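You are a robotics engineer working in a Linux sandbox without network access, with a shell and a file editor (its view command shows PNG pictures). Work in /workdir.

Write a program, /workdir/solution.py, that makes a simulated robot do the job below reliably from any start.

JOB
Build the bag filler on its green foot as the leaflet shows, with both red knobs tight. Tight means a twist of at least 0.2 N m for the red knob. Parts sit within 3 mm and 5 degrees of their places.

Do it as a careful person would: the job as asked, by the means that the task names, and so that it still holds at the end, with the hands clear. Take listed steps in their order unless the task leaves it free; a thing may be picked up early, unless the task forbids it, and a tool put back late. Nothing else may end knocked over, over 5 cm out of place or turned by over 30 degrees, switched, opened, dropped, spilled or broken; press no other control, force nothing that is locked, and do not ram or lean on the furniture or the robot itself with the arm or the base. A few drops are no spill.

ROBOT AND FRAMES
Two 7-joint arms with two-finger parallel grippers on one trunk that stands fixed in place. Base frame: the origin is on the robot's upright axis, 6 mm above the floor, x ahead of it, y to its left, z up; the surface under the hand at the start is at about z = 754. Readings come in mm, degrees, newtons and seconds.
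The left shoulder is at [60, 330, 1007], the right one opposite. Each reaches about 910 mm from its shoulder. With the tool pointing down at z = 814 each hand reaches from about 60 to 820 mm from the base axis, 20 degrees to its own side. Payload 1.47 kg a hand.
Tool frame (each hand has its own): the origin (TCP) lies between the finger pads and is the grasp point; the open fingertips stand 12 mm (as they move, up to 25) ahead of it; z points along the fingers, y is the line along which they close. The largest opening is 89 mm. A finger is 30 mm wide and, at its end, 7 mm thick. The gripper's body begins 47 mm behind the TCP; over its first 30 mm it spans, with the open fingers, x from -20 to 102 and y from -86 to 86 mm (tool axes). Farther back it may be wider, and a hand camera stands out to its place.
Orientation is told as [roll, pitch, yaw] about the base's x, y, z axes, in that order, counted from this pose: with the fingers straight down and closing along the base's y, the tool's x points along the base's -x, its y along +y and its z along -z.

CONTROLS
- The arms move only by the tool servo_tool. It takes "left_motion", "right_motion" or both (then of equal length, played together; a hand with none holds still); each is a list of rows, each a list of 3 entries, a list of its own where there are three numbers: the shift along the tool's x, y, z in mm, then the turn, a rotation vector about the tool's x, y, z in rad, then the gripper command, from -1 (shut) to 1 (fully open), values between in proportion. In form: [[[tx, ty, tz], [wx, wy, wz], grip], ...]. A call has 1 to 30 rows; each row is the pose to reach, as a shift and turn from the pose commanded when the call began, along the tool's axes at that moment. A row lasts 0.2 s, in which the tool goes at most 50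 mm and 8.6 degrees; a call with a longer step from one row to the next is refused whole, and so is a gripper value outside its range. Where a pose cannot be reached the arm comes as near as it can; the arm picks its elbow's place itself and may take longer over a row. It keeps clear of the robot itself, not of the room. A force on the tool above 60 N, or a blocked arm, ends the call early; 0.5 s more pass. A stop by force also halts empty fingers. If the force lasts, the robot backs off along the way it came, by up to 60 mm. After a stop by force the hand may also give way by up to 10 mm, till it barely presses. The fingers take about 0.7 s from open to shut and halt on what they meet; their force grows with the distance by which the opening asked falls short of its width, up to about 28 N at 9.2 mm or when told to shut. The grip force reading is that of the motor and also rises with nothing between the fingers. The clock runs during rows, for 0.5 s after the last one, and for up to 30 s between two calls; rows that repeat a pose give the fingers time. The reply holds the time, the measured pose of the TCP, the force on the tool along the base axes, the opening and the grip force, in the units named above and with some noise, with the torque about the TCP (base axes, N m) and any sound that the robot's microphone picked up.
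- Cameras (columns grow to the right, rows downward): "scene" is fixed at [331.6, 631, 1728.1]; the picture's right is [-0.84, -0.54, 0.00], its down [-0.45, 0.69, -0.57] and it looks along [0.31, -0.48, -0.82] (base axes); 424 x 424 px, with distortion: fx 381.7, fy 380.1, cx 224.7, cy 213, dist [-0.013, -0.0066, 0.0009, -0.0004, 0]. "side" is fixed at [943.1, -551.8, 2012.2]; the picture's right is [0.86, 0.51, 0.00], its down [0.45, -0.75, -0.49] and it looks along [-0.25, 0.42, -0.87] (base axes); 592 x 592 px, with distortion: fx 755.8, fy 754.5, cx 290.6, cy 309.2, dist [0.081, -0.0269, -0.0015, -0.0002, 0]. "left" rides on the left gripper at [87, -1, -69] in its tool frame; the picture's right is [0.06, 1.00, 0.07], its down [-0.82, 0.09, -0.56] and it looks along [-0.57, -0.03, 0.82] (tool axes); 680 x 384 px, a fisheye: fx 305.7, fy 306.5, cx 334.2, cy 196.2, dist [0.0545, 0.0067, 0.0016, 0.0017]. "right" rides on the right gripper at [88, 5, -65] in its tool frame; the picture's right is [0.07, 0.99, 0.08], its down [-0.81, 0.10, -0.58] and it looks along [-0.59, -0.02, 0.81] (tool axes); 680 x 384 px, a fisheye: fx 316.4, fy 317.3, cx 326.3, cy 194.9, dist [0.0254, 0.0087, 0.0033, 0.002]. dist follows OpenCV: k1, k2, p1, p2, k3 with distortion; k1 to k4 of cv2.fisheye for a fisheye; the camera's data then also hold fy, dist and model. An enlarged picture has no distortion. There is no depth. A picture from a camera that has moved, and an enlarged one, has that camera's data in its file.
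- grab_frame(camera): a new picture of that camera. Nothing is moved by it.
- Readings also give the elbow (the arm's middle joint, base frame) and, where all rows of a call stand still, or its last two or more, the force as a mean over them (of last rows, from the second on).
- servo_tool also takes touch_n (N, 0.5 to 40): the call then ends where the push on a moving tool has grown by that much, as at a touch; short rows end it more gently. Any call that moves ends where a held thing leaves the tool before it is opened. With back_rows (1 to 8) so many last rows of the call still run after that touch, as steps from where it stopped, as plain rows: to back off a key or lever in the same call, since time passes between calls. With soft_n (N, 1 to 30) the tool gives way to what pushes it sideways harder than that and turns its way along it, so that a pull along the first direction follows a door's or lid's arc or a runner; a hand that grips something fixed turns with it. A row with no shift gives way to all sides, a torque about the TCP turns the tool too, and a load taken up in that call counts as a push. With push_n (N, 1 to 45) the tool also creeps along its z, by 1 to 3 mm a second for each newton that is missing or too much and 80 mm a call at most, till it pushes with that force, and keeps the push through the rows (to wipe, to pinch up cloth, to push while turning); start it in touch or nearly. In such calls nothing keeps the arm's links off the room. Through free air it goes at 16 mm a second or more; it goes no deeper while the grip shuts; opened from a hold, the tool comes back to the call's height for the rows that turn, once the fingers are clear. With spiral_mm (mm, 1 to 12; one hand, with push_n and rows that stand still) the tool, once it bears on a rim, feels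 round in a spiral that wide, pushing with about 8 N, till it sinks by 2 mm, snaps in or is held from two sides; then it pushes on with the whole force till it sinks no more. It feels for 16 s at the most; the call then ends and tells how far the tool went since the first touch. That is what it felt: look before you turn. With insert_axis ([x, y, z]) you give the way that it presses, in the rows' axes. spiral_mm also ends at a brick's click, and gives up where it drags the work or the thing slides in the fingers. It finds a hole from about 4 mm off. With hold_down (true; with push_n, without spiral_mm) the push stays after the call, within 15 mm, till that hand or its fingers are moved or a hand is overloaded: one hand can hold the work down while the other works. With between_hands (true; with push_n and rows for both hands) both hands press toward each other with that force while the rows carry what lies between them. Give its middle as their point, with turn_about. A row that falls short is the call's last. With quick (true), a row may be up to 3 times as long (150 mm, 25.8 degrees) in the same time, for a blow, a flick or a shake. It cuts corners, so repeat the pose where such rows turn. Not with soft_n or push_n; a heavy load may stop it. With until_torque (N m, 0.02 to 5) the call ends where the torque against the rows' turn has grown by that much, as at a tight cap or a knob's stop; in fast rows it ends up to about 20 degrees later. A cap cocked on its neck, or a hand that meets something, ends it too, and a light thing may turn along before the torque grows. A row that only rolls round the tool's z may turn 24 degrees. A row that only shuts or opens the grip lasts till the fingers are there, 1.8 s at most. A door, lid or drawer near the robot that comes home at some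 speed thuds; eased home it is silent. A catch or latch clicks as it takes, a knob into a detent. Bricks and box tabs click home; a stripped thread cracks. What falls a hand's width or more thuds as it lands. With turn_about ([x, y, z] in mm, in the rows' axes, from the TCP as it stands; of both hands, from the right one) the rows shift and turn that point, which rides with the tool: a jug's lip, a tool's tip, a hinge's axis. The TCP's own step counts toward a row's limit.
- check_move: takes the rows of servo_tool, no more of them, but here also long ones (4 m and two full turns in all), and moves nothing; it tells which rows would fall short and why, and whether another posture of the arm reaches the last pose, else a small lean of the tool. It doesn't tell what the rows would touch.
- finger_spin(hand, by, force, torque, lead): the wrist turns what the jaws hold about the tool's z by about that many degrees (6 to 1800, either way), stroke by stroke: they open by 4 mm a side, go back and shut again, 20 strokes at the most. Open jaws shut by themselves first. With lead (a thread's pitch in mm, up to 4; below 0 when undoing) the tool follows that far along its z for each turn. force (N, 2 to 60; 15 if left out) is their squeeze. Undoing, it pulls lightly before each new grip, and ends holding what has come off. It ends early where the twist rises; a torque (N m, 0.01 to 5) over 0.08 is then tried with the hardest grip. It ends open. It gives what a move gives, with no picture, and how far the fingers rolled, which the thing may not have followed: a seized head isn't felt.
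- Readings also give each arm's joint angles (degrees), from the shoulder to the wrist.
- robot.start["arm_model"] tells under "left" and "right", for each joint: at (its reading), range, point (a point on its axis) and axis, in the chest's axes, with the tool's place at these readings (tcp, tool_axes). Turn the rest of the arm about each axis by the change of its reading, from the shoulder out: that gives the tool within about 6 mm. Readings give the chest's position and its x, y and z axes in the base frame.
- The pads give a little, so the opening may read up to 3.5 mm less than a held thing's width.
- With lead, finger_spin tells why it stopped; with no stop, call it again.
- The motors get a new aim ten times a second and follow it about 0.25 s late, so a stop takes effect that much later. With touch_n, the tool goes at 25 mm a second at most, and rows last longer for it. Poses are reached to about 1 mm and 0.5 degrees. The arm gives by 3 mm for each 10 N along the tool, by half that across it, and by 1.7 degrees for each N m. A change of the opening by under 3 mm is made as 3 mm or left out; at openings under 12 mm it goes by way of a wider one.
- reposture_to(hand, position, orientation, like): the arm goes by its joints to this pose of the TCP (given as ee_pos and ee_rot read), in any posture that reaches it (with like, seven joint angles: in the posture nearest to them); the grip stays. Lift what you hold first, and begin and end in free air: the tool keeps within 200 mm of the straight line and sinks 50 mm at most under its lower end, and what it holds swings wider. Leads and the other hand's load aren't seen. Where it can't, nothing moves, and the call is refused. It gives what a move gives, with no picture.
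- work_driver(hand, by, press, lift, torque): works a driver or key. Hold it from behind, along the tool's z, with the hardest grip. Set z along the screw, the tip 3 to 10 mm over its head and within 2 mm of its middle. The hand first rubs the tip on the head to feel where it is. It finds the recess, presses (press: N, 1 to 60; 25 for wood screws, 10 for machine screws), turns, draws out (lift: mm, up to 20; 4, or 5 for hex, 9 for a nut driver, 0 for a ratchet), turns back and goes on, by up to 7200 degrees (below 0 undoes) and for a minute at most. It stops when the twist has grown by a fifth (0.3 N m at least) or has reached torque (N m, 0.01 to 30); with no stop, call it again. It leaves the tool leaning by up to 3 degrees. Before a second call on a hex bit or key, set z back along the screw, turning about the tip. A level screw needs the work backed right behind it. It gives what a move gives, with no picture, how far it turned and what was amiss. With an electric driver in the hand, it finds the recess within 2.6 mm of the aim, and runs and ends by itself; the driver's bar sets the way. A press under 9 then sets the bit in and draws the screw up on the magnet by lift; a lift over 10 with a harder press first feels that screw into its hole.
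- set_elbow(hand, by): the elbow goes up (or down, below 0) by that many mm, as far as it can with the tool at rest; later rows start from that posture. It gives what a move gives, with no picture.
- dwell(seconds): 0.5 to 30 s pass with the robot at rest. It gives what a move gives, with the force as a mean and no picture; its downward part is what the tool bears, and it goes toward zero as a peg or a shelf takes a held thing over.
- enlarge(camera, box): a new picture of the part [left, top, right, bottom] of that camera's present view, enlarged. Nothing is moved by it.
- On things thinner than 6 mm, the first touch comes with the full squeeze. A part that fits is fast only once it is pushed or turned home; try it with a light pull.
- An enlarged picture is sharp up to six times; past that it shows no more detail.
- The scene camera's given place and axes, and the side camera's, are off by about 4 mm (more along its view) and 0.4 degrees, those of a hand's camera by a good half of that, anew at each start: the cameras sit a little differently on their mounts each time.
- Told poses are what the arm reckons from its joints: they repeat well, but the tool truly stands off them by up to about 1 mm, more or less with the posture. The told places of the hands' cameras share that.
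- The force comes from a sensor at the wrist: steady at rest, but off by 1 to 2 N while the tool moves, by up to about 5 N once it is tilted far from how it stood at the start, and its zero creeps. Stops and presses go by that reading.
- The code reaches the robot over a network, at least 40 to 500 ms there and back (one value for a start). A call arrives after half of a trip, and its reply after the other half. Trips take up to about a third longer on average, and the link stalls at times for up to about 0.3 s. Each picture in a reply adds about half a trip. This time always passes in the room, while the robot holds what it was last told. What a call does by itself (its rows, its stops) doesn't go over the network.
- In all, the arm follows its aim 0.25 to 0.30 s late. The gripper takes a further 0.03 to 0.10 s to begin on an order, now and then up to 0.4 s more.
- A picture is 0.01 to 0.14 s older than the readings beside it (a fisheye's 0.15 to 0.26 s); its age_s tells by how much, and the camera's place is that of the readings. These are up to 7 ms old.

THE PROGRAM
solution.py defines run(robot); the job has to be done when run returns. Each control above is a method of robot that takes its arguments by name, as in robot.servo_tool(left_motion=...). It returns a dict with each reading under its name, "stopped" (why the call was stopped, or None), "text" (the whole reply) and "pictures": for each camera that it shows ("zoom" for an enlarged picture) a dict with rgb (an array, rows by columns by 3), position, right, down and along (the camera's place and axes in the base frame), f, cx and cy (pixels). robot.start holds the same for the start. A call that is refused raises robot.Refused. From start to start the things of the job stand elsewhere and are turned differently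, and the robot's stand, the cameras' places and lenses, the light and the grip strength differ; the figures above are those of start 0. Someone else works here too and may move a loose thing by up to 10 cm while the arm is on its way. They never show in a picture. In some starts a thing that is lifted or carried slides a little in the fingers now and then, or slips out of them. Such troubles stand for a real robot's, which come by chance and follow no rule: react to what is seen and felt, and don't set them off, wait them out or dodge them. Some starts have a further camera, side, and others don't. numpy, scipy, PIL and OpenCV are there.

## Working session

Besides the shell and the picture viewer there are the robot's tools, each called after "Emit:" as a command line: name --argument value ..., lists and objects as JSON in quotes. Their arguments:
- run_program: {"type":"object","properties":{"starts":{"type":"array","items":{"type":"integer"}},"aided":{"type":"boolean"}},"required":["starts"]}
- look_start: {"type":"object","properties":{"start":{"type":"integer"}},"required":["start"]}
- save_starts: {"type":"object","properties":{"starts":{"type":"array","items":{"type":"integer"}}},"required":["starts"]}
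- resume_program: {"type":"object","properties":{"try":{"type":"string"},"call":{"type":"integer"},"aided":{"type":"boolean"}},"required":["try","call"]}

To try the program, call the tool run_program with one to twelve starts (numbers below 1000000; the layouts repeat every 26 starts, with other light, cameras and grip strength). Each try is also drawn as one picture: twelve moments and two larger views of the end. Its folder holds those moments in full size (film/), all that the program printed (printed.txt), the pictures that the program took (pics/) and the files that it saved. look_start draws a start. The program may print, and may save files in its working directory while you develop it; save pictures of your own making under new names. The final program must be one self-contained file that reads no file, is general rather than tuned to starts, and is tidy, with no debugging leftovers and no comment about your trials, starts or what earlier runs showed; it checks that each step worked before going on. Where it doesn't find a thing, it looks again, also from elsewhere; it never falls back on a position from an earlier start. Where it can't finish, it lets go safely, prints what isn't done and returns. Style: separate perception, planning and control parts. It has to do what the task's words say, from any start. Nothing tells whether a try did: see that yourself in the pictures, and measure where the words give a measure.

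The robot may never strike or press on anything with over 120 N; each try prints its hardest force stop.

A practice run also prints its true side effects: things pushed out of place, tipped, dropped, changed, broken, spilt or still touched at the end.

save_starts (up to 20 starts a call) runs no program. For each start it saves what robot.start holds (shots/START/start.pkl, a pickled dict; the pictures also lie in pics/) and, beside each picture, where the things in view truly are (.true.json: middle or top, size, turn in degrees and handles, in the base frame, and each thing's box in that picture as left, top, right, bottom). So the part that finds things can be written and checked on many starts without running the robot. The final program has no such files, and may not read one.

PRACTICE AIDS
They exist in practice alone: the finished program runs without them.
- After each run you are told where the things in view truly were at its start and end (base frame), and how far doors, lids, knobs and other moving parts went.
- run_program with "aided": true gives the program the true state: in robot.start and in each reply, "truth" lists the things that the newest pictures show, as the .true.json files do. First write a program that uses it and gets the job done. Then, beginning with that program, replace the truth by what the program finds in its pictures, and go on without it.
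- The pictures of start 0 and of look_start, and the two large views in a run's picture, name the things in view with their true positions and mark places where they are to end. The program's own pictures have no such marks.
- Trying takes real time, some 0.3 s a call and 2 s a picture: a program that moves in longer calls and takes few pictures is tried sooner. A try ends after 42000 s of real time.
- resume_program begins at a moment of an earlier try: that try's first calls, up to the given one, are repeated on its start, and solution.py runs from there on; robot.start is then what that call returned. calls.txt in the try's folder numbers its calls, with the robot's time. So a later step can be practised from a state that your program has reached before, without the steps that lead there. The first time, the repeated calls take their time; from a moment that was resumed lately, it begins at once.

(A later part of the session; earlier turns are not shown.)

View /workdir/dev/z.jpg

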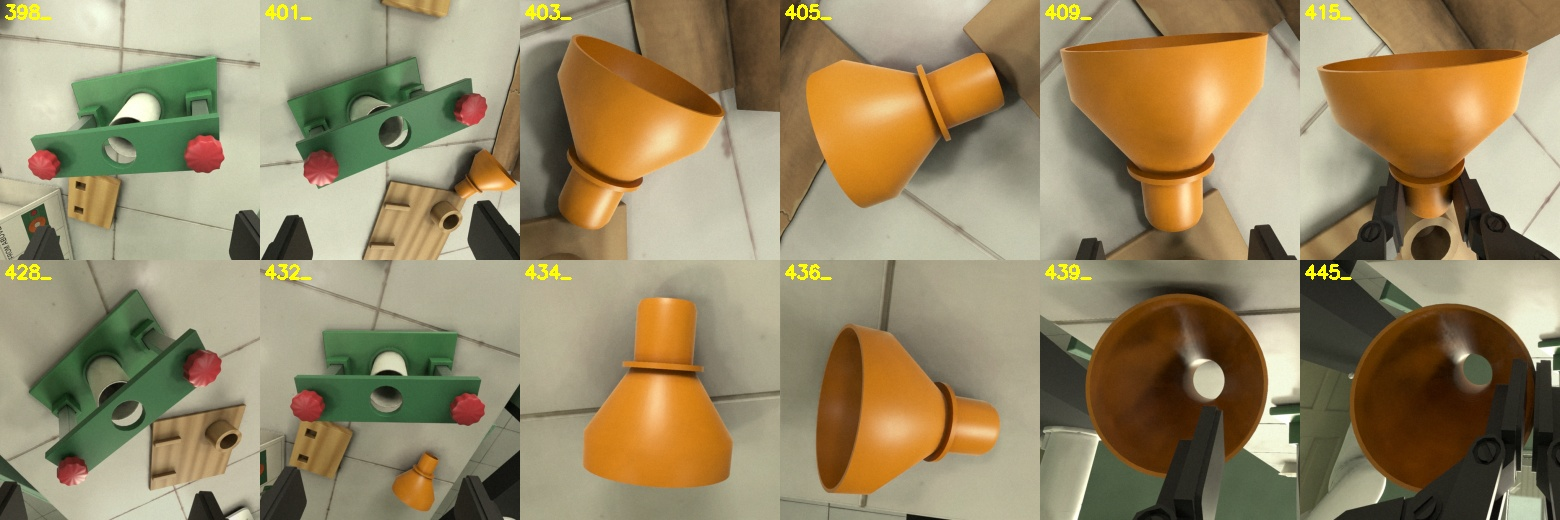

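```bash
cd /workdir && ls runs | tail -5 && wc -l src/*.py && cat src/d_scene.py
```

```text
041_start5225
041_start5226
041_start5227
041_start5228
042_start5228
   208 src/a_geometry.py
   189 src/b_shapes.py
   373 src/c_vision.py
   361 src/d_scene.py
   443 src/e_planning.py
   555 src/f_control.py
  2129 total
# =============================================================================================
# Perception: what is where
# =============================================================================================

WORK_AREA = (180, -600, 980, 600)
TILES = [(x, y, x + 160, y + 200) for x in range(180, 980, 160) for y in range(-600, 600, 200)]
INVENTORY = {FOOT: 1, HOPPER: 1, PLATE: 1, BLOCK: 1, KNOB: 2, LEG: 2, BOARD: 1, CUP: 1}
SURE, LIKELY, SHOWN, POSSIBLE = 0.62, 0.5, 0.42, 0.33  # ratings of a pose

# The leaflet's steps: the part, its place on the foot, and how deep it goes in to get there.
Step = namedtuple("Step", "name shape place depth")
PLATE_SEAT = SLAB_TOP + LEG_BODY
PLATE_TOP = PLATE_SEAT + PLATE_THICKNESS
FREE_THREAD = SLAB_TOP + LEG_LENGTH - PLATE_TOP
STEPS = [Step("first leg", LEG, (SOCKET_X, 0, SLAB_TOP), SOCKET_TOP - SLAB_TOP),
         Step("second leg", LEG, (-SOCKET_X, 0, SLAB_TOP), SOCKET_TOP - SLAB_TOP),
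         Step("cup", CUP, (0, 0, SLAB_TOP), RING_TOP - SLAB_TOP),
         Step("bridge plate", PLATE, (0, 0, PLATE_SEAT), LEG_LENGTH - LEG_BODY),
         Step("first knob", KNOB, (SOCKET_X, 0, PLATE_TOP), FREE_THREAD),
         Step("second knob", KNOB, (-SOCKET_X, 0, PLATE_TOP), FREE_THREAD),
         Step("hopper", HOPPER, (0, 0, PLATE_TOP - SPOUT_LENGTH), SPOUT_LENGTH)]


def best_of(rated):
    return max(rated, key=lambda entry: entry[0])


def square(middle, half):
    return (*(middle[:2] - half), *(middle[:2] + half))


class Thing:
    """A shape at a pose. seated: a close look has shown it in its place; tight: its twist has been felt."""

    def __init__(self, shape, where):
        self.shape, self.pose, self.seated, self.tight = shape, where, False, False

    @property
    def centre(self):
        return carry(self.pose, self.shape.centre)

    @property
    def skin(self):
        return carry(self.pose, self.shape.skin)

    def distance(self, points):
        return self.shape.distance(carry(inv(self.pose), points))


class Scene:
    """The table and the things on it, as last seen."""

    def __init__(self):
        self.table, self.edge = 760.0, None
        self.things, self.mistaken, self.bare_spots = [], [], []

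    def all(self, shape):
        return [thing for thing in self.things if thing.shape is shape]

    @property
    def foot(self):
        return self.all(FOOT)[0]

    def others(self, *left_out):
        return [thing for thing in self.things if thing not in left_out]

    def screens(self, *left_out):
        return [(thing.shape.solids, thing.pose) for thing in self.others(*left_out)]

    def inland(self, points):
        """How far points lie within the table's front edge."""
        return carry(inv(self.edge), points)[..., 0]

    def part_at(self, step):
        """The part that sits at a step's place, if any. A knob may still be high on its stud."""
        for foot, thing in itertools.product(self.all(FOOT), self.all(step.shape)):
            offset = inv(foot.pose @ pose(step.place)) @ thing.pose
            *aside, height = carry(offset, step.shape.centre) - step.shape.centre
            allowed = FREE_THREAD + 2 if step.shape is KNOB else 2.5
            if norm(aside) < 4.5 and -3 < height < allowed and angle_between(UP, offset[:3, 2]) < 5:
                return thing
        return None

    def built(self):
        """The foot and the parts that are in their places."""
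        return self.all(FOOT) + [thing for thing in map(self.part_at, STEPS) if thing]

    def loose(self, shape):
        return [thing for thing in self.others(*self.built()) if thing.shape is shape]

    def open_steps(self):
        parts = map(self.part_at, STEPS)
        return [step for step, part in zip(STEPS, parts) if not part or (step.shape is KNOB and not part.tight)]

    def target(self, step):
        """Where a step's part has to go, by the parts that it goes onto."""
        nominal = self.foot.pose @ pose(step.place)
        if step.shape in (LEG, CUP):
            return nominal
        if step.shape is HOPPER:
            return pose(carry(self.all(PLATE)[0].pose, UP * (PLATE_THICKNESS - SPOUT_LENGTH)), nominal[:3, :3])
        tips = [carry(self.part_at(leg).pose, UP * LEG_LENGTH) for leg in STEPS[:2]]
        if step.shape is PLATE:
            return shift(*np.mean(tips, 0)[:2], nominal[2, 3]) @ turn("z", heading(tips[0] - tips[1]))
        return shift(*tips[0 if step.place[0] > 0 else 1][:2], nominal[2, 3])

    def doubt(self, thing):
        """Notes that a thing may have been taken for what it is not, so that a survey rates its pose lower."""
        self.mistaken.append(Thing(thing.shape, thing.pose))

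    def forget(self, thing):
        """Drops a thing that a close look did not show where it was thought to be."""
        self.doubt(thing)
        self.things.remove(thing)

    def _fitted(self, thing, views, where, spread, freedom, favour=0.0):
        """The (rating, pose) that a fit of a thing reaches from a pose; what sinks into the table rates 0."""
        shape, screens = thing.shape, self.screens(thing)
        where = fit(shape, where, views, spread, freedom, screens)
        sunk = carry(where, shape.skin)[:, 2].min() < self.table - 6
        return 0.0 if sunk else rating(shape, where, views, screens) + favour, where

    def refit(self, thing, views, spread=4.0, freedom=(6, 6, 6, 5, 5, 10), twins=()):
        """Moves a thing to where the views show it, if they do; returns its rating."""
        fitted = functools.partial(self._fitted, thing, views)
        found = [fitted(thing.pose @ twin, spread, freedom) for twin in (np.eye(4), *twins)]
        score, where = best_of(found + [fitted(thing.pose, 0.6, freedom)])
        if angle_between(UP, where[:3, 2]) < 8:
            level = fitted(levelled(thing.shape, where), 1.0, (2, 2, 2, 0.01, 0.01, 5), 0.03)
            score, where = best_of([(score, where), level])
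        if score >= LIKELY:
            thing.pose = where
        return score

    def refit_mounted(self, step, views):
        """Measures the part at a step's place, which stays there unless it clearly shows otherwise.

        Tells whether the views leave room for it to be about there.
        """
        thing = self.part_at(step)
        covered = thing.shape is CUP and not self.loose(PLATE)
        if covered or support(thing.shape, thing.pose, views, self.screens(thing))[1] < 0.5:
            return True
        fitted = functools.partial(self._fitted, thing, views)
        seated = pose(carry(self.foot.pose, step.place), levelled(thing.shape, thing.pose)[:3, :3])
        spins = [np.eye(4), *KNOB.twins] if thing.shape is KNOB else [np.eye(4)]
        found = [fitted(seated @ spin, 1.2, (0.7, 0.7, 0.3, 0.3, 0.3, 8), 0.15) for spin in spins]
        found += [fitted(thing.pose @ spin, 2.5, (2, 2, 2, 2, 2, 8)) for spin in spins if not thing.seated]
        score, thing.pose = best_of(found)
        if self.loose(PLATE):
            self._tell_ends(thing, views)
        return score >= LIKELY

    def pin_down(self, thing, views):
        """Measures a thing in close views, also if it lies otherwise than thought; tells whether it shows."""
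        shape, screens = thing.shape, self.screens(thing)
        score = self.refit(thing, views, twins=shape.twins)
        area = square(thing.centre, 30)
        for rest in shape.rests:
            if score < SURE + 0.05 or angle_between(UP, thing.pose[:3, 2]) > 8:
                other, where = best_of([(0.0, None)] + search(shape, rest, views, self.table, area, screens))
                if other > max(score, POSSIBLE):
                    thing.pose = where
                    score = self.refit(thing, views, twins=shape.twins)
        self._tell_ends(thing, views)
        return score >= LIKELY

    def _tell_ends(self, thing, views):
        """Turns a leg or the cup end for end if the views say so."""
        if thing.shape in OTHER_END and not thing.seated:
            poses = thing.pose, thing.pose @ OTHER_END[thing.shape]
            kept, turned = [end_evidence(thing.shape, where, views, self.screens(thing)) for where in poses]
            thing.pose = poses[int(turned > kept + 1)]

    def refit_held(self, thing, view, tool, grasp):
        """Finds how a held thing sits between the pads, where it may have slid or swung; returns its rating."""
        shape, screens, pads = thing.shape, self.screens(thing), tool @ shift(0, 0, 12)
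        rocking = 8 if grasp.width < 10 else 0.5

        def fitted(where, spread, freedom, favour=0.0):
            where = adjust([(shape, where)], [view], pads, freedom, spread, screens)[0] @ where
            return support(shape, where, [view], screens)[0] + favour, where

        found = [fitted(thing.pose, 0.7, (0.4, 0.3, 0.4, rocking, 0.6, rocking), 0.1)]
        slides = [(0, 0), (4, 0), (10, 0), (18, 0), (0, 8), (0, -8), (0, 20), (0, -20), (8, 12), (8, -12)]
        for fall, swing in slides[:2] if found[0][0] > 0.85 else slides:
            where = raised(pads @ turn("y", swing) @ inv(pads) @ thing.pose, -fall)
            found.append(fitted(where, 3.0, (3, 0.4, 3, rocking, 5, rocking)))
        score, where = best_of(found)
        if score >= POSSIBLE:
            thing.pose = where
        return score

    def _agreeing(self, where, views, spread):
        """The foot's pose near a given one, and a correction for each view that makes all agree on it.

        They disagree because an arm stands off its told pose, differently in each posture.
        """
        motion, *corrections = adjust([(FOOT, where)], views, where, (5, 5, 5, 0.01, 0.01, 3), spread,
                                      self.screens(self.foot), (0.7, 0.3), range(len(views)))
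        return motion @ where, corrections

    def refit_foot(self, views):
        """Moves the foot, with what is on it, to where one hand's views show it.

        Returns the correction that they suggest for the camera's place, and the views made to agree;
        None if they don't show the foot.
        """
        foot, built, screens, found = self.foot, self.built(), self.screens(self.foot), []
        for height, spread in ((0, 1.5), (0, 4.0), (3, 3.0), (-3, 3.0)):
            where = raised(foot.pose, height)
            motion, common = adjust([(FOOT, where)], views, where, (4, 4, 1, 0.01, 0.01, 4), spread,
                                    screens, (0.15, 0.2))
            agreeing = [view.moved(common) for view in views]
            where, corrections = self._agreeing(motion @ where, agreeing, 2.0)
            agreeing = [view.moved(correction) for view, correction in zip(agreeing, corrections)]
            found.append((rating(FOOT, where, agreeing, screens) - abs(height) / 100, where, common, agreeing))
        score, where, *result = best_of(found)
        if score < SHOWN:
            return None
        motion = where @ inv(foot.pose)
        for thing in built:
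            thing.pose = motion @ thing.pose
        self.table = foot.pose[2, 3]
        return result

    def refit_built(self, view):
        """Moves all that is built a little, as one piece, to where a view shows it; returns the support."""
        built = self.built()
        bodies, screens = [(thing.shape, thing.pose) for thing in built], self.screens(*built)
        motion = adjust(bodies, [view], pose(self.foot.centre), (0.8, 0.8, 0.1, 0.01, 0.01, 0.15), 1.2, screens)[0]
        for thing in built:
            thing.pose = motion @ thing.pose
        matches = Trace(view, [(thing.shape, thing.pose) for thing in built], screens).matches()
        return (matches.sum() + 10 * SURE) / (len(matches) + 10)

    def survey(self, views, enlarged):
        """Finds all things, first near where they were, then anywhere on the table.

        views are wide ones; enlarged(area) gives sharp views of an area, which the pale parts need.
        """
        mounted = [(thing, inv(self.foot.pose) @ thing.pose) for thing in self.built()[1:]]
        yaw = heading(self.foot.pose[:3, 0]) if mounted else 0.0
        known = self.all(FOOT)
        self._seek(FOOT, known, views, enlarged)
        self.things += [] if self.all(FOOT) else known
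        if not self.all(FOOT):
            return
        views, enlarged = self._aligned(views, enlarged)
        yaw += wrapped(heading(self.foot.pose[:3, 0]) - yaw, 180)
        self.foot.pose = pose(self.foot.pose[:3, 3]) @ turn("z", yaw)
        for thing, place in mounted:
            thing.pose = self.foot.pose @ place
        if self.edge is None:
            self.table, self.edge = self.foot.pose[2, 3], front_edge(views, self.foot.pose[:3, 3])
        self._add_leaflet(views)
        for shape in list(INVENTORY)[1:]:
            self._seek(shape, self.loose(shape), views, enlarged)
        self._add_fittings(views)
        self._find_bare_spots(views)

    def _aligned(self, views, enlarged):
        """The wide and the enlarged views, with each camera's aim so corrected that they agree on the foot."""
        self.foot.pose, corrections = self._agreeing(levelled(FOOT, self.foot.pose), views, 4.0)

        def corrected(view):
            return view.moved(corrections[np.argmin([norm(view.eye - wide.eye) for wide in views])])

        return list(map(corrected, views)), lambda area: list(map(corrected, enlarged(area)))

    def missing(self):
        return [shape for shape, number in INVENTORY.items() if len(self.all(shape)) < number]

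    def _seek(self, shape, known, views, enlarged):
        """Finds the things of a shape: where they were or belong, else anywhere on the table or on what is built."""
        hints = known + [thing for thing in self.mistaken if thing.shape is shape]
        hints += self.all(BLOCK if shape is LEG else BOARD) or self.all(FOOT)
        self.things = self.others(*known)
        screens, found, pale = self.screens(), [], shape.colour is PALE
        seeds = [(thing.pose, thing) for thing in known]
        seeds += [(block.pose @ pose(hole), block) for block in self.all(BLOCK) for hole in BLOCK_HOLES if shape is LEG]
        seeds += [(raised(self.foot.pose @ pose(step.place), height), self.foot) for step in self.open_steps()[:2]
                  for height in (0, FREE_THREAD) if step.shape is shape]
        for where, mark in seeds:
            near = views + (enlarged(square(mark.centre, 25)) if pale and mark.shape is not FOOT else [])
            where = fit(shape, where, near, 2.0, (3, 3, 3, 1, 1, 3), screens)
            found.append((rating(shape, where, near, screens) + 0.1, where))

        def remoteness(look):
            middle = np.add(look[1][:2], look[1][2:]) / 2
            return 110 * shape.rests.index(look[0]) + min([norm(middle - hint.centre[:2]) for hint in hints] or [0])

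        tiles = (tile for tile in TILES if self.inland(patches(tile[::2], tile[1::2], (self.table,))).max() > 10)
        looks = sorted(itertools.product(shape.rests, tiles if pale else [WORK_AREA]), key=remoteness)
        if shape in (PLATE, KNOB, HOPPER) and len(self.built()) > 2:
            looks += [((tilt, height + PLATE_TOP), square(self.foot.centre, 100)) for tilt, height in shape.rests]
        for rest, area in looks:
            self._accept(shape, found, SURE)
            if shape not in self.missing():
                return
            sources, witnesses = (enlarged(area), views) if pale else (views, [])
            found += search(shape, rest, sources, self.table, area, self.screens(), witnesses)
        self._accept(shape, found, POSSIBLE)

    def _accept(self, shape, found, least):
        """Takes the best rated poses that rest on something and lie within nothing else."""
        doubted = [thing.pose for thing in self.mistaken if thing.shape is shape]
        found = [(score - 0.12 * sum(alike(shape, where, other, 10, 15) for other in doubted), where)
                 for score, where in found]
        for score, where in sorted(found, key=lambda entry: -entry[0]):
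            if score >= least and shape in self.missing() and self._plausible(Thing(shape, where)):
                self.things.append(Thing(shape, where))

    def _plausible(self, thing):
        height, depth = thing.skin[:, 2].min() - self.table, -thing.shape.distance(thing.shape.centre)
        borne = height < 45 or any(part.distance(thing.skin).min() < 6 for part in self.built())
        apart = (all(other.distance(thing.centre) > 0.7 * depth for other in self.things)
                 and all(leaflet.distance(thing.skin).min() > -10 for leaflet in self.all(LEAFLET)))
        return height > -12 and borne and (thing.shape is FOOT or (apart and self.inland(thing.centre) > -25))

    def _add_leaflet(self, views):
        """Notes the leaflet's stand as an obstacle, once a view that faces it shows it clearly."""
        for view in [] if self.all(LEAFLET) else views:
            for score, where in search(LEAFLET, LEAFLET.rests[0], [view], self.table, WORK_AREA):
                leaflet, facing = Thing(LEAFLET, where), unit(carry(inv(where), view.eye))[2]
                if score >= SURE and facing > 0.5 and leaflet.distance(self.foot.skin).min() > 0:
                    self.things.append(leaflet)
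                    return

    def _add_fittings(self, views):
        """The board is square: its fittings are turned the way that the views and the parts suggest."""
        known = self.all(FITTINGS)
        self.things = self.others(*known)

        def evidence(where):
            signs = [norm(carry(where, (0, -70, 23)) - plate.centre) < 50 for plate in self.all(PLATE)]
            signs += [norm(carry(where, (-48, 45, 71)) - hopper.centre) < 8 for hopper in self.all(HOPPER)]
            signs += [gap(where, thing.pose)[1] < 45 for thing in known]
            return rating(FITTINGS, where, views, self.screens()) + 0.3 * sum(signs)

        for holder in self.all(BLOCK) + self.all(BOARD):
            self.refit(holder, views, twins=holder.shape.twins)
        for board in self.all(BOARD):
            turns = [board.pose @ turn("z", yaw) for yaw in range(0, 360, 90)]
            self.things.append(Thing(FITTINGS, max(turns, key=evidence)))

    def _find_bare_spots(self, views):
        """Places well within the table round which some view shows nothing but its white top."""
        around = np.vstack([circle(radius, 0, step=12)[:, :3] for radius in (15, 35, 55, 75)])

        def bare(view, points):
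            pixels = view.project(points)
            light = view.lookup(view.hsv[..., 2], pixels)
            plain = view.coloured(PALE, pixels) & (abs(light - np.median(light)) < 0.25 * np.median(light))
            return (plain & view.shows(points)).mean() > 0.93

        spots = np.array(patches(range(380, 700, 30), range(-450, 451, 30), (self.table,)))
        self.bare_spots = [spot for spot in spots if self.inland(spot) > 90
                           and any(bare(view, spot + around) for view in views)]
```

```bash
cd /workdir && cat src/e_planning.py
```

```text
# =============================================================================================
# Planning: reach, clearance, grasps and ways
# =============================================================================================

SHOULDERS = {"left": np.array([60.0, 330.0, 1007.0]), "right": np.array([60.0, -330.0, 1007.0])}
UPPER_ARM, FOREARM, FOREARM_KINK = 297.8, 351.2, 12.8
WRIST_BACK, WRIST_ASIDE = 247.0, 76.0
USUAL_POSTURE = [0, -20, 0, 110, 0, 85, 0]
ALOFT = 1090.0  # a tool height well above all things
PARKING = {"left": np.array([330.0, 500.0, ALOFT]), "right": np.array([330.0, -500.0, ALOFT])}
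# What stands out from the gripper: the camera, its bracket, and a housing on the opposite side.
ATTACHMENTS = [Box((62, -28, -120), (130, 28, -54)), Box((30, -15, -165), (110, 15, -95)),
               Box((-52, -18, -110), (-30, 18, -82))]
DOWN = turn("y", 180)
LIFT = 55.0
DETOUR = 30.0  # the cost of a stopover from which a part needs yet another
CLEAR, GRAZING = 1.0, -1.5  # least gaps between hand and things: as a rule, and when feeling for a part

# tool is the tool's pose in the part's frame; it comes in along its z, from approach mm away.
Grasp = namedtuple("Grasp", "tool width opening approach cost")
# stopover is where the part is laid down to be taken anew, or None if it goes to its place.
Transfer = namedtuple("Transfer", "cost side grasp tool stopover")
Tow = namedtuple("Tow", "cost side grasp tools")


def cheapest(options):
    """The option whose first entry, its cost, is least; None if none is possible."""
    return min((option for option in options if option and option[0] < np.inf), key=lambda o: o[0], default=None)


def wrist_from_shoulder(side, position, pointing):
    return position - WRIST_BACK * pointing - SHOULDERS[side]


def slack(side, tool):
    """How much farther the arm could stretch at a tool pose."""
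    wrist = wrist_from_shoulder(side, tool[:3, 3], tool[:3, 2]) @ tool[:3, :3]
    return UPPER_ARM + FOREARM - np.hypot(wrist[2], norm(wrist[:2]) - WRIST_ASIDE)


def straightness(side, tool):
    """A cost for a wrist that is near straight or bent backward, with the elbow up: there it winds up."""
    wrist = wrist_from_shoulder(side, tool[:3, 3], tool[:3, 2])
    span = UPPER_ARM + FOREARM - slack(side, tool)
    corner = np.degrees(np.arccos(np.clip((FOREARM ** 2 + span ** 2 - UPPER_ARM ** 2) / (2 * FOREARM * span), -1, 1)))
    lean = heading([-tool[2, 2], tool[:2, 2] @ unit(wrist[:2])])
    bend = angle_between(-UP, wrist) - corner - FOREARM_KINK - lean
    return (max(0, 22 - bend) / 8) ** 2


def stance_of(side, tool):
    """A tool pose as position, lean (about x and y) and roll; the last joint follows the roll."""
    lean = aligning(-UP, tool[:3, 2])
    roll = heading((inv(lean) @ tool @ DOWN)[:3, 0]) - heading(wrist_from_shoulder(side, tool[:3, 3], tool[:3, 2]))
    return np.r_[tool[:3, 3], np.degrees(vector_of(lean)[:2]), roll % 360]


def tool_at(side, stance):
    lean = pose(stance[:3], rotation_of(np.radians([*stance[3:5], 0])))
    return lean @ turn("z", stance[5] + heading(wrist_from_shoulder(side, lean[:3, 3], -lean[:3, 2]))) @ DOWN


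def strain(side, tool):
    """How awkward a tool pose is for the arm: 0 if easy, infinite if out of reach or near the trunk or parked hand."""
    spare, lean = slack(side, tool), np.degrees(np.arccos(np.clip(-tool[2, 2], -1, 1)))
    wrist = wrist_from_shoulder(side, tool[:3, 3], tool[:3, 2])
    if spare < 8 or lean > 61 or wrist[0] < 95 or norm(wrist[:2]) < 170:
        return np.inf
    twist = abs(stance_of(side, tool)[5] - 180) + 0.4 * lean
    from_other = tool[:2, 3] - PARKING[side][:2] * (1, -1)
    if twist > 145 or min(norm(from_other), norm(from_other - WRIST_BACK * tool[:2, 2])) < 300:
        return np.inf
    return max(0, 30 - spare) / 15 + (lean / 35) ** 2 + (max(0, twist - 100) / 45) ** 2 + straightness(side, tool)


def backed(tool, distance):
    return tool @ shift(0, 0, -distance)


def balls(points, radius):
    return np.c_[points, np.full(len(points), radius)]


@functools.lru_cache(maxsize=None)
def hand_hull(*openings):
    """Balls (x, y, z, radius) in the tool frame that cover fingers, gripper, camera and wrist."""
    hull = [balls(box.skin(step), 0) for opening in openings
            for box, step in zip(gripper_boxes(opening), (5, 5, 8, 8))]
    hull += [balls(box.skin(14), 4) for box in gripper_boxes(max(openings))[4:] + ATTACHMENTS]
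    return np.vstack(hull + [balls(circle(WRIST_ASIDE, -WRIST_BACK, step=30)[:, :3], 55)])


class Room:
    """The table and the things on it, as obstacles."""

    def __init__(self, table, things):
        self.table = table
        self.bounds = [(thing, thing.skin.min(0), thing.skin.max(0)) for thing in things]

    def gaps(self, hull, where, horizon):
        """The distances from a hull to the table and to each thing, as far as the horizon."""
        points, radii = carry(where, hull[:, :3]), hull[:, 3]
        lows, highs = points - (radii + horizon)[:, None], points + (radii + horizon)[:, None]
        lowest, highest = lows.min(0), highs.max(0)
        result = np.full(len(self.bounds) + 1, float(horizon))
        result[-1] = (points[:, 2] - radii).min() - self.table
        points[:, 2] = np.maximum(points[:, 2], self.table + 4)  # there is no way out under a thin thing
        for index, (thing, low, high) in enumerate(self.bounds):
            if (highest > low).all() and (lowest < high).all():
                near = ((highs > low) & (lows < high)).all(1)
                result[index] = (thing.distance(points[near]) - radii[near]).min(initial=horizon)
        return np.minimum(result, horizon)

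    def crowding(self, hull, poses, horizon, least):
        """A cost that grows as the hull comes near things, infinite if it comes nearer than least."""
        nearest = np.inf
        for where in poses:
            nearest = np.minimum(nearest, self.gaps(hull, where, horizon))
            if nearest.min() < least:
                return np.inf
        return float(((1 - nearest / horizon) ** 2).sum())


def grasps(shape, width, spares, options):
    """Grasps that close along a shape's y, with the camera on either side.

    An option is (lean from the shape's axis, a point of the shape's frame, the tool's x of that
    spot on the fingertips which comes to lie there, cost). spares are extra openings, widest first.
    """
    result = []
    for (lean, point, along, cost), (rank, spare), roll in itertools.product(options, enumerate(spares), (0, 180)):
        tool = pose(point) @ turn("y", lean) @ DOWN @ shift(-along, 0, -fingertip(width)) @ turn("z", roll)
        body = hand_hull(width)[hand_hull(width)[:, 3] > 0]
        body = body[body[:, 2] < -45]
        skin = carry(inv(tool), shape.skin)
        approach = fingertip(width) - skin[abs(skin[:, 0]) < 20, 2].min() + 25
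        if shape.distance(carry(tool, body[:, :3])).min() > 4:
            result.append(Grasp(tool, width, width + spare, approach, cost + rank))
    return result


def beyond(z, lean, depth):
    """The point that fingertips reach which pass a shape's axis at height z by depth."""
    return UP * z - depth * turn("y", lean)[:3, 2]


GRASPS = {
    LEG: grasps(LEG, 18, (26, 12),
                [(lean, beyond(106, lean, 18), 0, lean / 30) for lean in (0, 15, 30, 45)]
                + [(lean, (-6.5, 0, 88), 15, 2) for lean in (45, 58)]
                + [(70, (-6.5, 0, 76), 15, 2), (115, (-6.5, 0, 56), -15, 2), (135, (-6.5, 0, 50), -15, 3)]
                + [(90, (x, 0, z), 0, 4 + x / 2 + abs(z - 64) / 15)
                   for z in (18, 40, 64, 88, 110) for x in (-6.5, -1)]),
    CUP: grasps(CUP, 52, (26, 10),
                [(lean, beyond(80, lean, 15), 0, lean / 40) for lean in (0, 15, 30, 45, 58)]
                + [(lean, beyond(50, lean, depth), 0, 14 / depth) for lean in (70, 90, 110) for depth in (14, 5)]
                + [(lean, beyond(20, lean, 15), 0, 1.5) for lean in (122, 135)]),
    PLATE: grasps(PLATE, 52, (22, 9),
                  [(0, (x, 0, z), 0, abs(x) / 9 + (z + 6.5) / 2)
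                   for x in (0, 14, -14, 28, -28, 50, -50) for z in (-6.5, -3, 1.2)]
                  + [(lean, (8, 0, z), -15, 2 + (z + 6.5) / 2) for lean in (15, 30, 45) for z in (-6.5, 1.2)])
    + grasps(PLATE, 8, (20,), [(0, (0, 22, 1.2), 0, 7)]),
    KNOB: grasps(KNOB, 31, (20, 9),
                 [(0, (0, 0, 4.5), 0, 0)]
                 + [(lean, beyond(14, lean, depth), 0, 14 / depth) for lean in range(15, 121, 15) for depth in (8, 4.5)]
                 + [(lean, beyond(11, lean, 4), 8, 4) for lean in (120, 135, 150)] + [(180, (0, 0, 17.5), 0, 2)]),
    HOPPER: grasps(HOPPER, 4, (26, 14),
                   [(0, (0, 43, 80), 0, 0)]
                   + [(lean, (x, 43, z), -15, 1.5 + lean / 40)
                      for lean, x, z in ((20, 9, 81), (35, 4.5, 81), (50, 0, 81), (58, -6, 83), (68, -11, 86))])
    + grasps(HOPPER, 33, (26, 10),
             [(70, beyond(12, 70, 9), 0, 2.5)] + [(lean, beyond(16, lean, 9), 0, 2) for lean in (90, 110, 128)]
             + [(lean, beyond(16, lean, 4.5), 0, 4) for lean in (90, 102)]),
}
TOW_GRASP = grasps(FOOT, 32, (20,), [(0, (SOCKET_X, 0, SLAB_TOP + 4), 0, 0)])[0]
# The tilts at which a part may be let go on the table, each with the tilt at which it comes to rest.
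LAYINGS = {LEG: {0: 0, 90: 90}, CUP: {0: 0, 90: 90}, PLATE: {0: 0}, HOPPER: {0: 0, 70: 70},
           KNOB: {0: 0, 18: 0, 50: 50, 68: 50, 100: 90}}


def equivalents(shape, where):
    """The poses in which a shape is just as it is at this one. A tilted knob counts as round."""
    spins = np.arange(0, 360, shape.period or 15)
    if shape.period <= KNOB.period and abs(where[2, 2]) < 0.96:
        spins = heading(where[2, :2]) + np.add.outer((0, 180), np.arange(-45, 46, 7.5)).ravel()
    return [where @ turn("z", spin) for spin in spins]


def paced(stances, step, angle):
    """Stances along a way through the given ones, a row apart, starting and ending gently."""
    moves = np.diff(stances, axis=0)
    lengths = norm(moves[:, :3], axis=1)
    turns = norm(moves[:, 3:5], axis=1) + abs(moves[:, 5]) + norm(moves[:, :2], axis=1) / 6
    marks = np.r_[0, np.cumsum(np.maximum(lengths / step, turns / angle) + 1e-6)]
    rows = np.arange(int(marks[-1]) + 3)
    speeds = np.minimum(np.minimum(rows + 1, rows[::-1] + 1) / 3, 1)
    times = np.cumsum(speeds) / speeds.sum() * marks[-1]
    return np.stack([np.interp(times, marks, column) for column in np.transpose(stances)], 1)


def above(side, stance, level, inward=0.0, lean=1.0):
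    """A stance raised to a level with a share of its lean, and drawn in at least till it is in reach."""
    toward = np.r_[unit((SHOULDERS[side] - stance[:3])[:2]), 0, 0, 0, 0]
    stance = np.r_[stance[:2], max(level, stance[2]), lean * stance[3:5], stance[5]] + inward * toward
    return next((stance + more * toward for more in range(0, 200, 5)
                 if slack(side, tool_at(side, stance + more * toward)) > 10), stance)


class Planner:
    """Chooses poses and ways from what the scene holds. It moves nothing."""

    def __init__(self, scene):
        self.scene, self.failed = scene, []

    def room(self, *left_out):
        """The obstacles for a hand that deals with some things; the table is no higher than these lie."""
        lowest = [thing.skin[:, 2].min() for thing in left_out if thing]
        return Room(min([self.scene.table, *lowest]), self.scene.others(*left_out))

    def setbacks(self, tool):
        """A cost for each time that something went wrong at about this pose."""
        return 1.5 * sum(max(gap(tool, other)) < 25 for other in self.failed)

    def handling(self, side, shape, where, grasp, room, least=CLEAR, preference=lambda tool: 0.0):
        """The best (cost, tool pose) for taking or leaving a shape at a pose with a grasp, keeping a least gap."""
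        options = []
        for same in equivalents(shape, where):
            tool = same @ grasp.tool
            cost = strain(side, tool)
            if cost < np.inf:
                cost = max(cost, strain(side, backed(tool, grasp.approach)), strain(side, raised(tool, LIFT)))
                options.append((cost + self.setbacks(tool) + preference(tool), tool))
        best, hull = None, hand_hull(grasp.width, grasp.opening)
        for cost, tool in sorted(options, key=lambda option: option[0]):
            if cost >= (best[0] if best else np.inf):
                break
            poses = [tool, backed(tool, grasp.approach / 2), backed(tool, grasp.approach), raised(tool, LIFT / 2)]
            cost += 3 * room.crowding(hull, poses, 14, least)
            if cost < np.inf:
                best = cheapest([best, (cost + 3 * (CLEAR - room.gaps(hull, tool, CLEAR).min()), tool)])
        return best

    def direct(self, shape, where, target, room, sides):
        """The best way to bring a shape from a pose to its target in one grasp."""
        best = None
        for grasp, side in itertools.product(sorted(GRASPS[shape], key=lambda grasp: grasp.cost), sides):
            if (best and grasp.cost >= best.cost) or (shape is KNOB and grasp.tool[2, 2] > -0.99):
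                continue
            pick = self.handling(side, shape, where, grasp, room, GRAZING)
            place = pick and self.handling(side, shape, target, grasp, room)
            if place:
                best = cheapest([best, Transfer(grasp.cost + pick[0] + place[0], side, grasp, pick[1], None)])
        return best

    def stopovers(self, thing):
        """Ways to lay a thing on a bare part of the table, handy for both arms: (cost, pose let go, pose at rest)."""
        room, reach = self.room(thing), thing.shape.radius + 110
        post = balls(np.array([[0.0, 0.0, 0.0]]), 0)

        def unhandiness(spot):
            free = min(room.gaps(post, pose(spot + UP * z), reach)[:-1].min() for z in (10, 80))
            far = max(norm((spot - shoulder)[:2]) for shoulder in SHOULDERS.values())
            brink = max(0, 170 - self.scene.inland(spot))
            return 4 * (reach - free) + max(0, far - 620) + 2 * brink + 0.15 * norm(spot - thing.centre)

        def lying(spot, tilt, yaw):
            where = thing.shape.resting(*spot, (tilt, 0), yaw)
            return raised(where, self.scene.table - carry(where, thing.shape.skin)[:, 2].min())

        spots = []
        for spot in sorted(self.scene.bare_spots, key=unhandiness)[:40]:
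            if len(spots) < 2 and all(norm(spot - other) > 120 for other in spots):
                spots.append(spot)
        for spot, (tilt, settled) in itertools.product(spots, LAYINGS[thing.shape].items()):
            for yaw in range(0, 360 if tilt else thing.shape.period or 1, 45):
                yield unhandiness(spot) / 100 + (tilt != settled), lying(spot, tilt, yaw), lying(spot, settled, yaw)

    def transfer(self, thing, step, sides=tuple(SHOULDERS)):
        """How to move a step's part to its place, else to a stopover on the way; any other part, just aside."""
        shape, room = thing.shape, self.room(thing)
        target = self.scene.target(step) if shape is step.shape else None
        best = None if target is None else self.direct(shape, thing.pose, target, room, sides)
        if best:
            return best
        picks = [(side, grasp, self.handling(side, shape, thing.pose, grasp, room, GRAZING))
                 for side in sides for grasp in GRASPS[shape]]
        picks = sorted((Transfer(grasp.cost + pick[0], side, grasp, pick[1], None)
                        for side, grasp, pick in picks if pick), key=lambda pick: pick.cost)
        for cost, where, settled in self.stopovers(thing):
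            first = None
            for pick in picks:
                if all(cost + pick.cost < other.cost for other in (first, best) if other):
                    lay = self.handling(pick.side, shape, raised(where, 2), pick.grasp, room)
                    first = cheapest([first, lay and pick._replace(cost=cost + pick.cost + lay[0], stopover=where)])
            if first and target is not None:
                second = self.direct(shape, settled, target, room, SHOULDERS)
                further = DETOUR + angle_between(UP, settled[:3, 2]) / 4
                first = first._replace(cost=first.cost + (second.cost if second else further))
            best = cheapest([best, first])
        return best

    def next_transfer(self, step):
        """The part to move next for a step, which may be one that is in the way, and how (None if unknown)."""
        target, parts = Thing(step.shape, self.scene.target(step)), self.scene.loose(step.shape)
        loose = [part for shape in GRASPS for part in self.scene.loose(shape)]
        parts = [part for part in loose if target.distance(part.skin).min() < 4] or parts
        plans = [(self.transfer(part, step), part) for part in parts]
        if not any(plan for plan, _ in plans):
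            plans = [(self.transfer(other, step), other) for part, other in itertools.product(parts, loose)
                     if not self.takeable(part) and self.takeable(part, other)]
        best = cheapest((plan.cost, part, plan) for plan, part in plans if plan)
        return best[1:] if best else (parts[0], None)

    def takeable(self, thing, *left_out):
        room = self.room(thing, *left_out)
        return any(self.handling(side, thing.shape, thing.pose, grasp, room, GRAZING)
                   for side in SHOULDERS for grasp in GRASPS[thing.shape])

    def placing(self, hand, target, roll=None):
        """The (cost, tool pose) at which a hand's load, as it sits in the fingers, is at a target."""
        roll = hand.stance[5] if roll is None else roll
        return self.handling(hand.side, hand.load.shape, target, hand.grasp._replace(tool=inv(hand.hold)),
                             self.room(hand.load), 0, lambda tool: abs(stance_of(hand.side, tool)[5] - roll) / 90)

    def lifting(self, hand):
        """Where to lift a load just taken: straight up, or aslant from under what hangs over it."""
        load = balls(carry(hand.hold, hand.load.shape.skin), 0)
        room = self.room(hand.load)
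        if room.gaps(load, hand.tool, 10).min() < -4:
            return raised(hand.tool, LIFT)
        hull, options = np.vstack([load, hand_hull(hand.grasp.width)]), []
        for slant, way in [(0, 0), *itertools.product((0.4, 0.9), range(0, 360, 45))]:
            end = pose(LIFT * (UP + slant * turn("z", way)[:3, 0])) @ hand.tool
            poses = [between(hand.tool, end, share) for share in (0.2, 0.4, 0.6, 0.8, 1)]
            cost = 0.3 * slant + room.crowding(hull, poses, 8, -np.inf) + 9 * (slack(hand.side, end) < 5)
            options.append((cost, end))
        return cheapest(options)[1]

    def way(self, hand, goal):
        """Tool poses, a row apart, that lead a hand over all things to a goal; None if there is no way."""
        side, room, hull = hand.side, self.room(hand.load), hand_hull(round(hand.opening))
        if hand.load:
            hull = np.vstack([hull, balls(carry(hand.hold, hand.load.shape.skin), 0)])
        start, end = hand.stance, stance_of(side, goal)
        least = min(4.0, *[room.gaps(hull, where, 10).min() - 1 for where in (hand.tool, goal)])

        def in_the_open(stance):
            """The stance, or one a step aside if something hangs over the hand there."""
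            for length, direction in [(0, 0), *itertools.product((20, 45), range(0, 360, 45))]:
                aside = stance + np.r_[length * turn("z", direction)[:3, 0], 0, 0, 0]
                climb = paced([stance, aside, above(side, aside, aside[2] + 180)], 12, 9)
                if room.crowding(hull, [tool_at(side, step) for step in climb], 10, least) < np.inf:
                    return aside
            return stance

        first, last = in_the_open(start), in_the_open(end)
        levels = np.arange(min(start[2], end[2]) + 30, 1170, 45)
        ways = [[start, end]]
        for (inward, lean), level in itertools.product([(0, 1), (60, 1), (0, 0.3)], levels):
            tops = above(side, first, level, inward, lean), above(side, last, level, 0, lean)
            ways.append([start, first, *tops, last, end])
        best = None
        for stances in ways:
            cost = norm(np.diff(stances, axis=0)[:, :3], axis=1).sum() / 400
            if best and cost >= best[0]:
                continue
            poses = [tool_at(side, stance) for stance in paced(stances, 18, 9)]
            if min(slack(side, where) for where in poses) > min(3, slack(side, hand.tool) - 1):
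                cost += sum(room.crowding(hull, [where], 45, least) for where in poses)
                cost += max(straightness(side, where) for where in poses)
                best = cheapest([best, (cost, stances)])
        return best and [tool_at(side, stance) for stance in paced(best[1], 28 if hand.load else 44, 7.5)]

    def viewpoint(self, hand, things, earlier):
        """A tool pose from which the hand's camera sees the things well, and otherwise than earlier views."""
        points = np.vstack([thing.skin for thing in things])
        middle = (points.min(0) + points.max(0)) / 2
        distance = 0.8 * norm(points - middle, axis=1).max() + 75
        outward = unit((middle - SHOULDERS[hand.side]) * (1, 1, 0))
        cup = things[0].pose if things[0].shape is CUP else None
        bearings = [outward] + ([cup[:3, 2], -cup[:3, 2]] if cup is not None and abs(cup[2, 2]) < 0.5 else [])
        room, hull, options = self.room(), hand_hull(round(hand.opening)), []
        for bearing, lean, roll, farther in itertools.product(bearings, (0, 15, 30, 45), range(40, 321, 35), (0, 50)):
            swing = lean * np.cross(bearing, UP)
            position = middle + (distance + farther) * rotation_of(np.radians(swing))[:, 2]
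            tool = tool_at(hand.side, np.r_[position, swing[:2], roll])
            eye = (tool @ hand.mount)[:3, 3]
            parallax = min([angle_between(eye - middle, view.eye - middle) for view in earlier] + [40])
            cost = strain(hand.side, tool) + self.setbacks(tool) + farther / 100 + abs(roll - hand.stance[5]) / 400
            if cup is not None:
                cost += 15 * max(0, 0.55 - max(mouth_slant(cup, eye), mouth_slant(cup @ OTHER_END[CUP], eye)))
            options.append((cost + 4 * (1 - parallax / 40) + (not earlier) * max(0, 1 - abs(roll - 180) / 70), tool))
        best = None
        for cost, tool in sorted(options, key=lambda option: option[0]):
            if cost >= (best[0] if best else np.inf):
                break
            camera = Camera(hand.lens, tool @ hand.mount, tool, gripper_boxes(hand.opening))
            traces = [Trace(camera, [(thing.shape, thing.pose)], self.scene.screens(thing)) for thing in things]
            hidden = 1 - np.mean([len(trace.points) / trace.whole for trace in traces])
            best = cheapest([best, (cost + 5 * hidden + 3 * room.crowding(hull, [tool], 50, 15), tool)])

    def nearer_side(self, point):
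        return min(SHOULDERS, key=lambda side: norm(point - SHOULDERS[side]))

    def tow(self):
        """How to draw the bare foot to where the arms reach all its places; None if it is well placed."""
        foot, room = self.scene.foot, self.room(self.scene.foot)
        sides = {shape: self.nearer_side(self.scene.all(shape)[0].centre) for shape in (KNOB, HOPPER)}
        needs = [(sides[KNOB], (x, 0, 235)) for x in (-SOCKET_X, SOCKET_X)] + [(sides[HOPPER], (0, 0, 240))]
        outline = balls(rectangle(105, 55, 8, step=10)[:, :3], 0)

        def shortfall(where):
            return sum(max(0, 25 - slack(side, pose(carry(where, point)) @ DOWN)) for side, point in needs)

        if shortfall(foot.pose) < 8:
            return None
        least = np.minimum(room.gaps(outline, foot.pose, 60)[:-1] - 1, 14)
        hull, best = hand_hull(TOW_GRASP.width, TOW_GRASP.opening), None
        for end, direction in itertools.product((0, 180), range(-105, 106, 15)):
            track, stops = [foot.pose @ turn("z", end)], []
            stride = 5 * (track[0] @ turn("z", direction))[:3, 0]
            while len(track) < 64:
                hitch = carry(track[-1], (SOCKET_X, 0, 0)) + stride
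                axle = carry(track[-1], (SOCKET_X - TRAILING_LENGTH, 0, 0))
                track.append(pose(hitch) @ turn("z", heading(hitch - axle)) @ shift(-SOCKET_X, 0, 0))
                gaps = room.gaps(outline, track[-1], 60)[:-1]
                if (gaps < least).any() or self.scene.inland(carry(track[-1], outline[:, :3])).min() < 30:
                    break
                cost = shortfall(track[-1]) / 3 + len(track) / 20 + 2 * ((1 - gaps / 60) ** 2).sum()
                if shortfall(track[-1]) < shortfall(foot.pose) - 6:
                    stops.append((cost, len(track)))
            for side, roll in itertools.product(SHOULDERS, (90, 270, 0, 180)) if stops else ():
                cost, length = cheapest(stops)
                tools = [where @ TOW_GRASP.tool @ turn("z", roll) for where in track[:length]]
                cost += max(strain(side, raised(tool, LIFT)) for tool in tools) + self.setbacks(tools[0])
                cost += 2.0 * (roll in (0, 180))  # held from the sides, only friction draws it
                if cost < (best.cost if best else np.inf):
                    cost += 3 * room.crowding(hull, tools[::2], 25, 6)
                    best = cheapest([best, Tow(cost, side, TOW_GRASP, tools)])
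        return best
```

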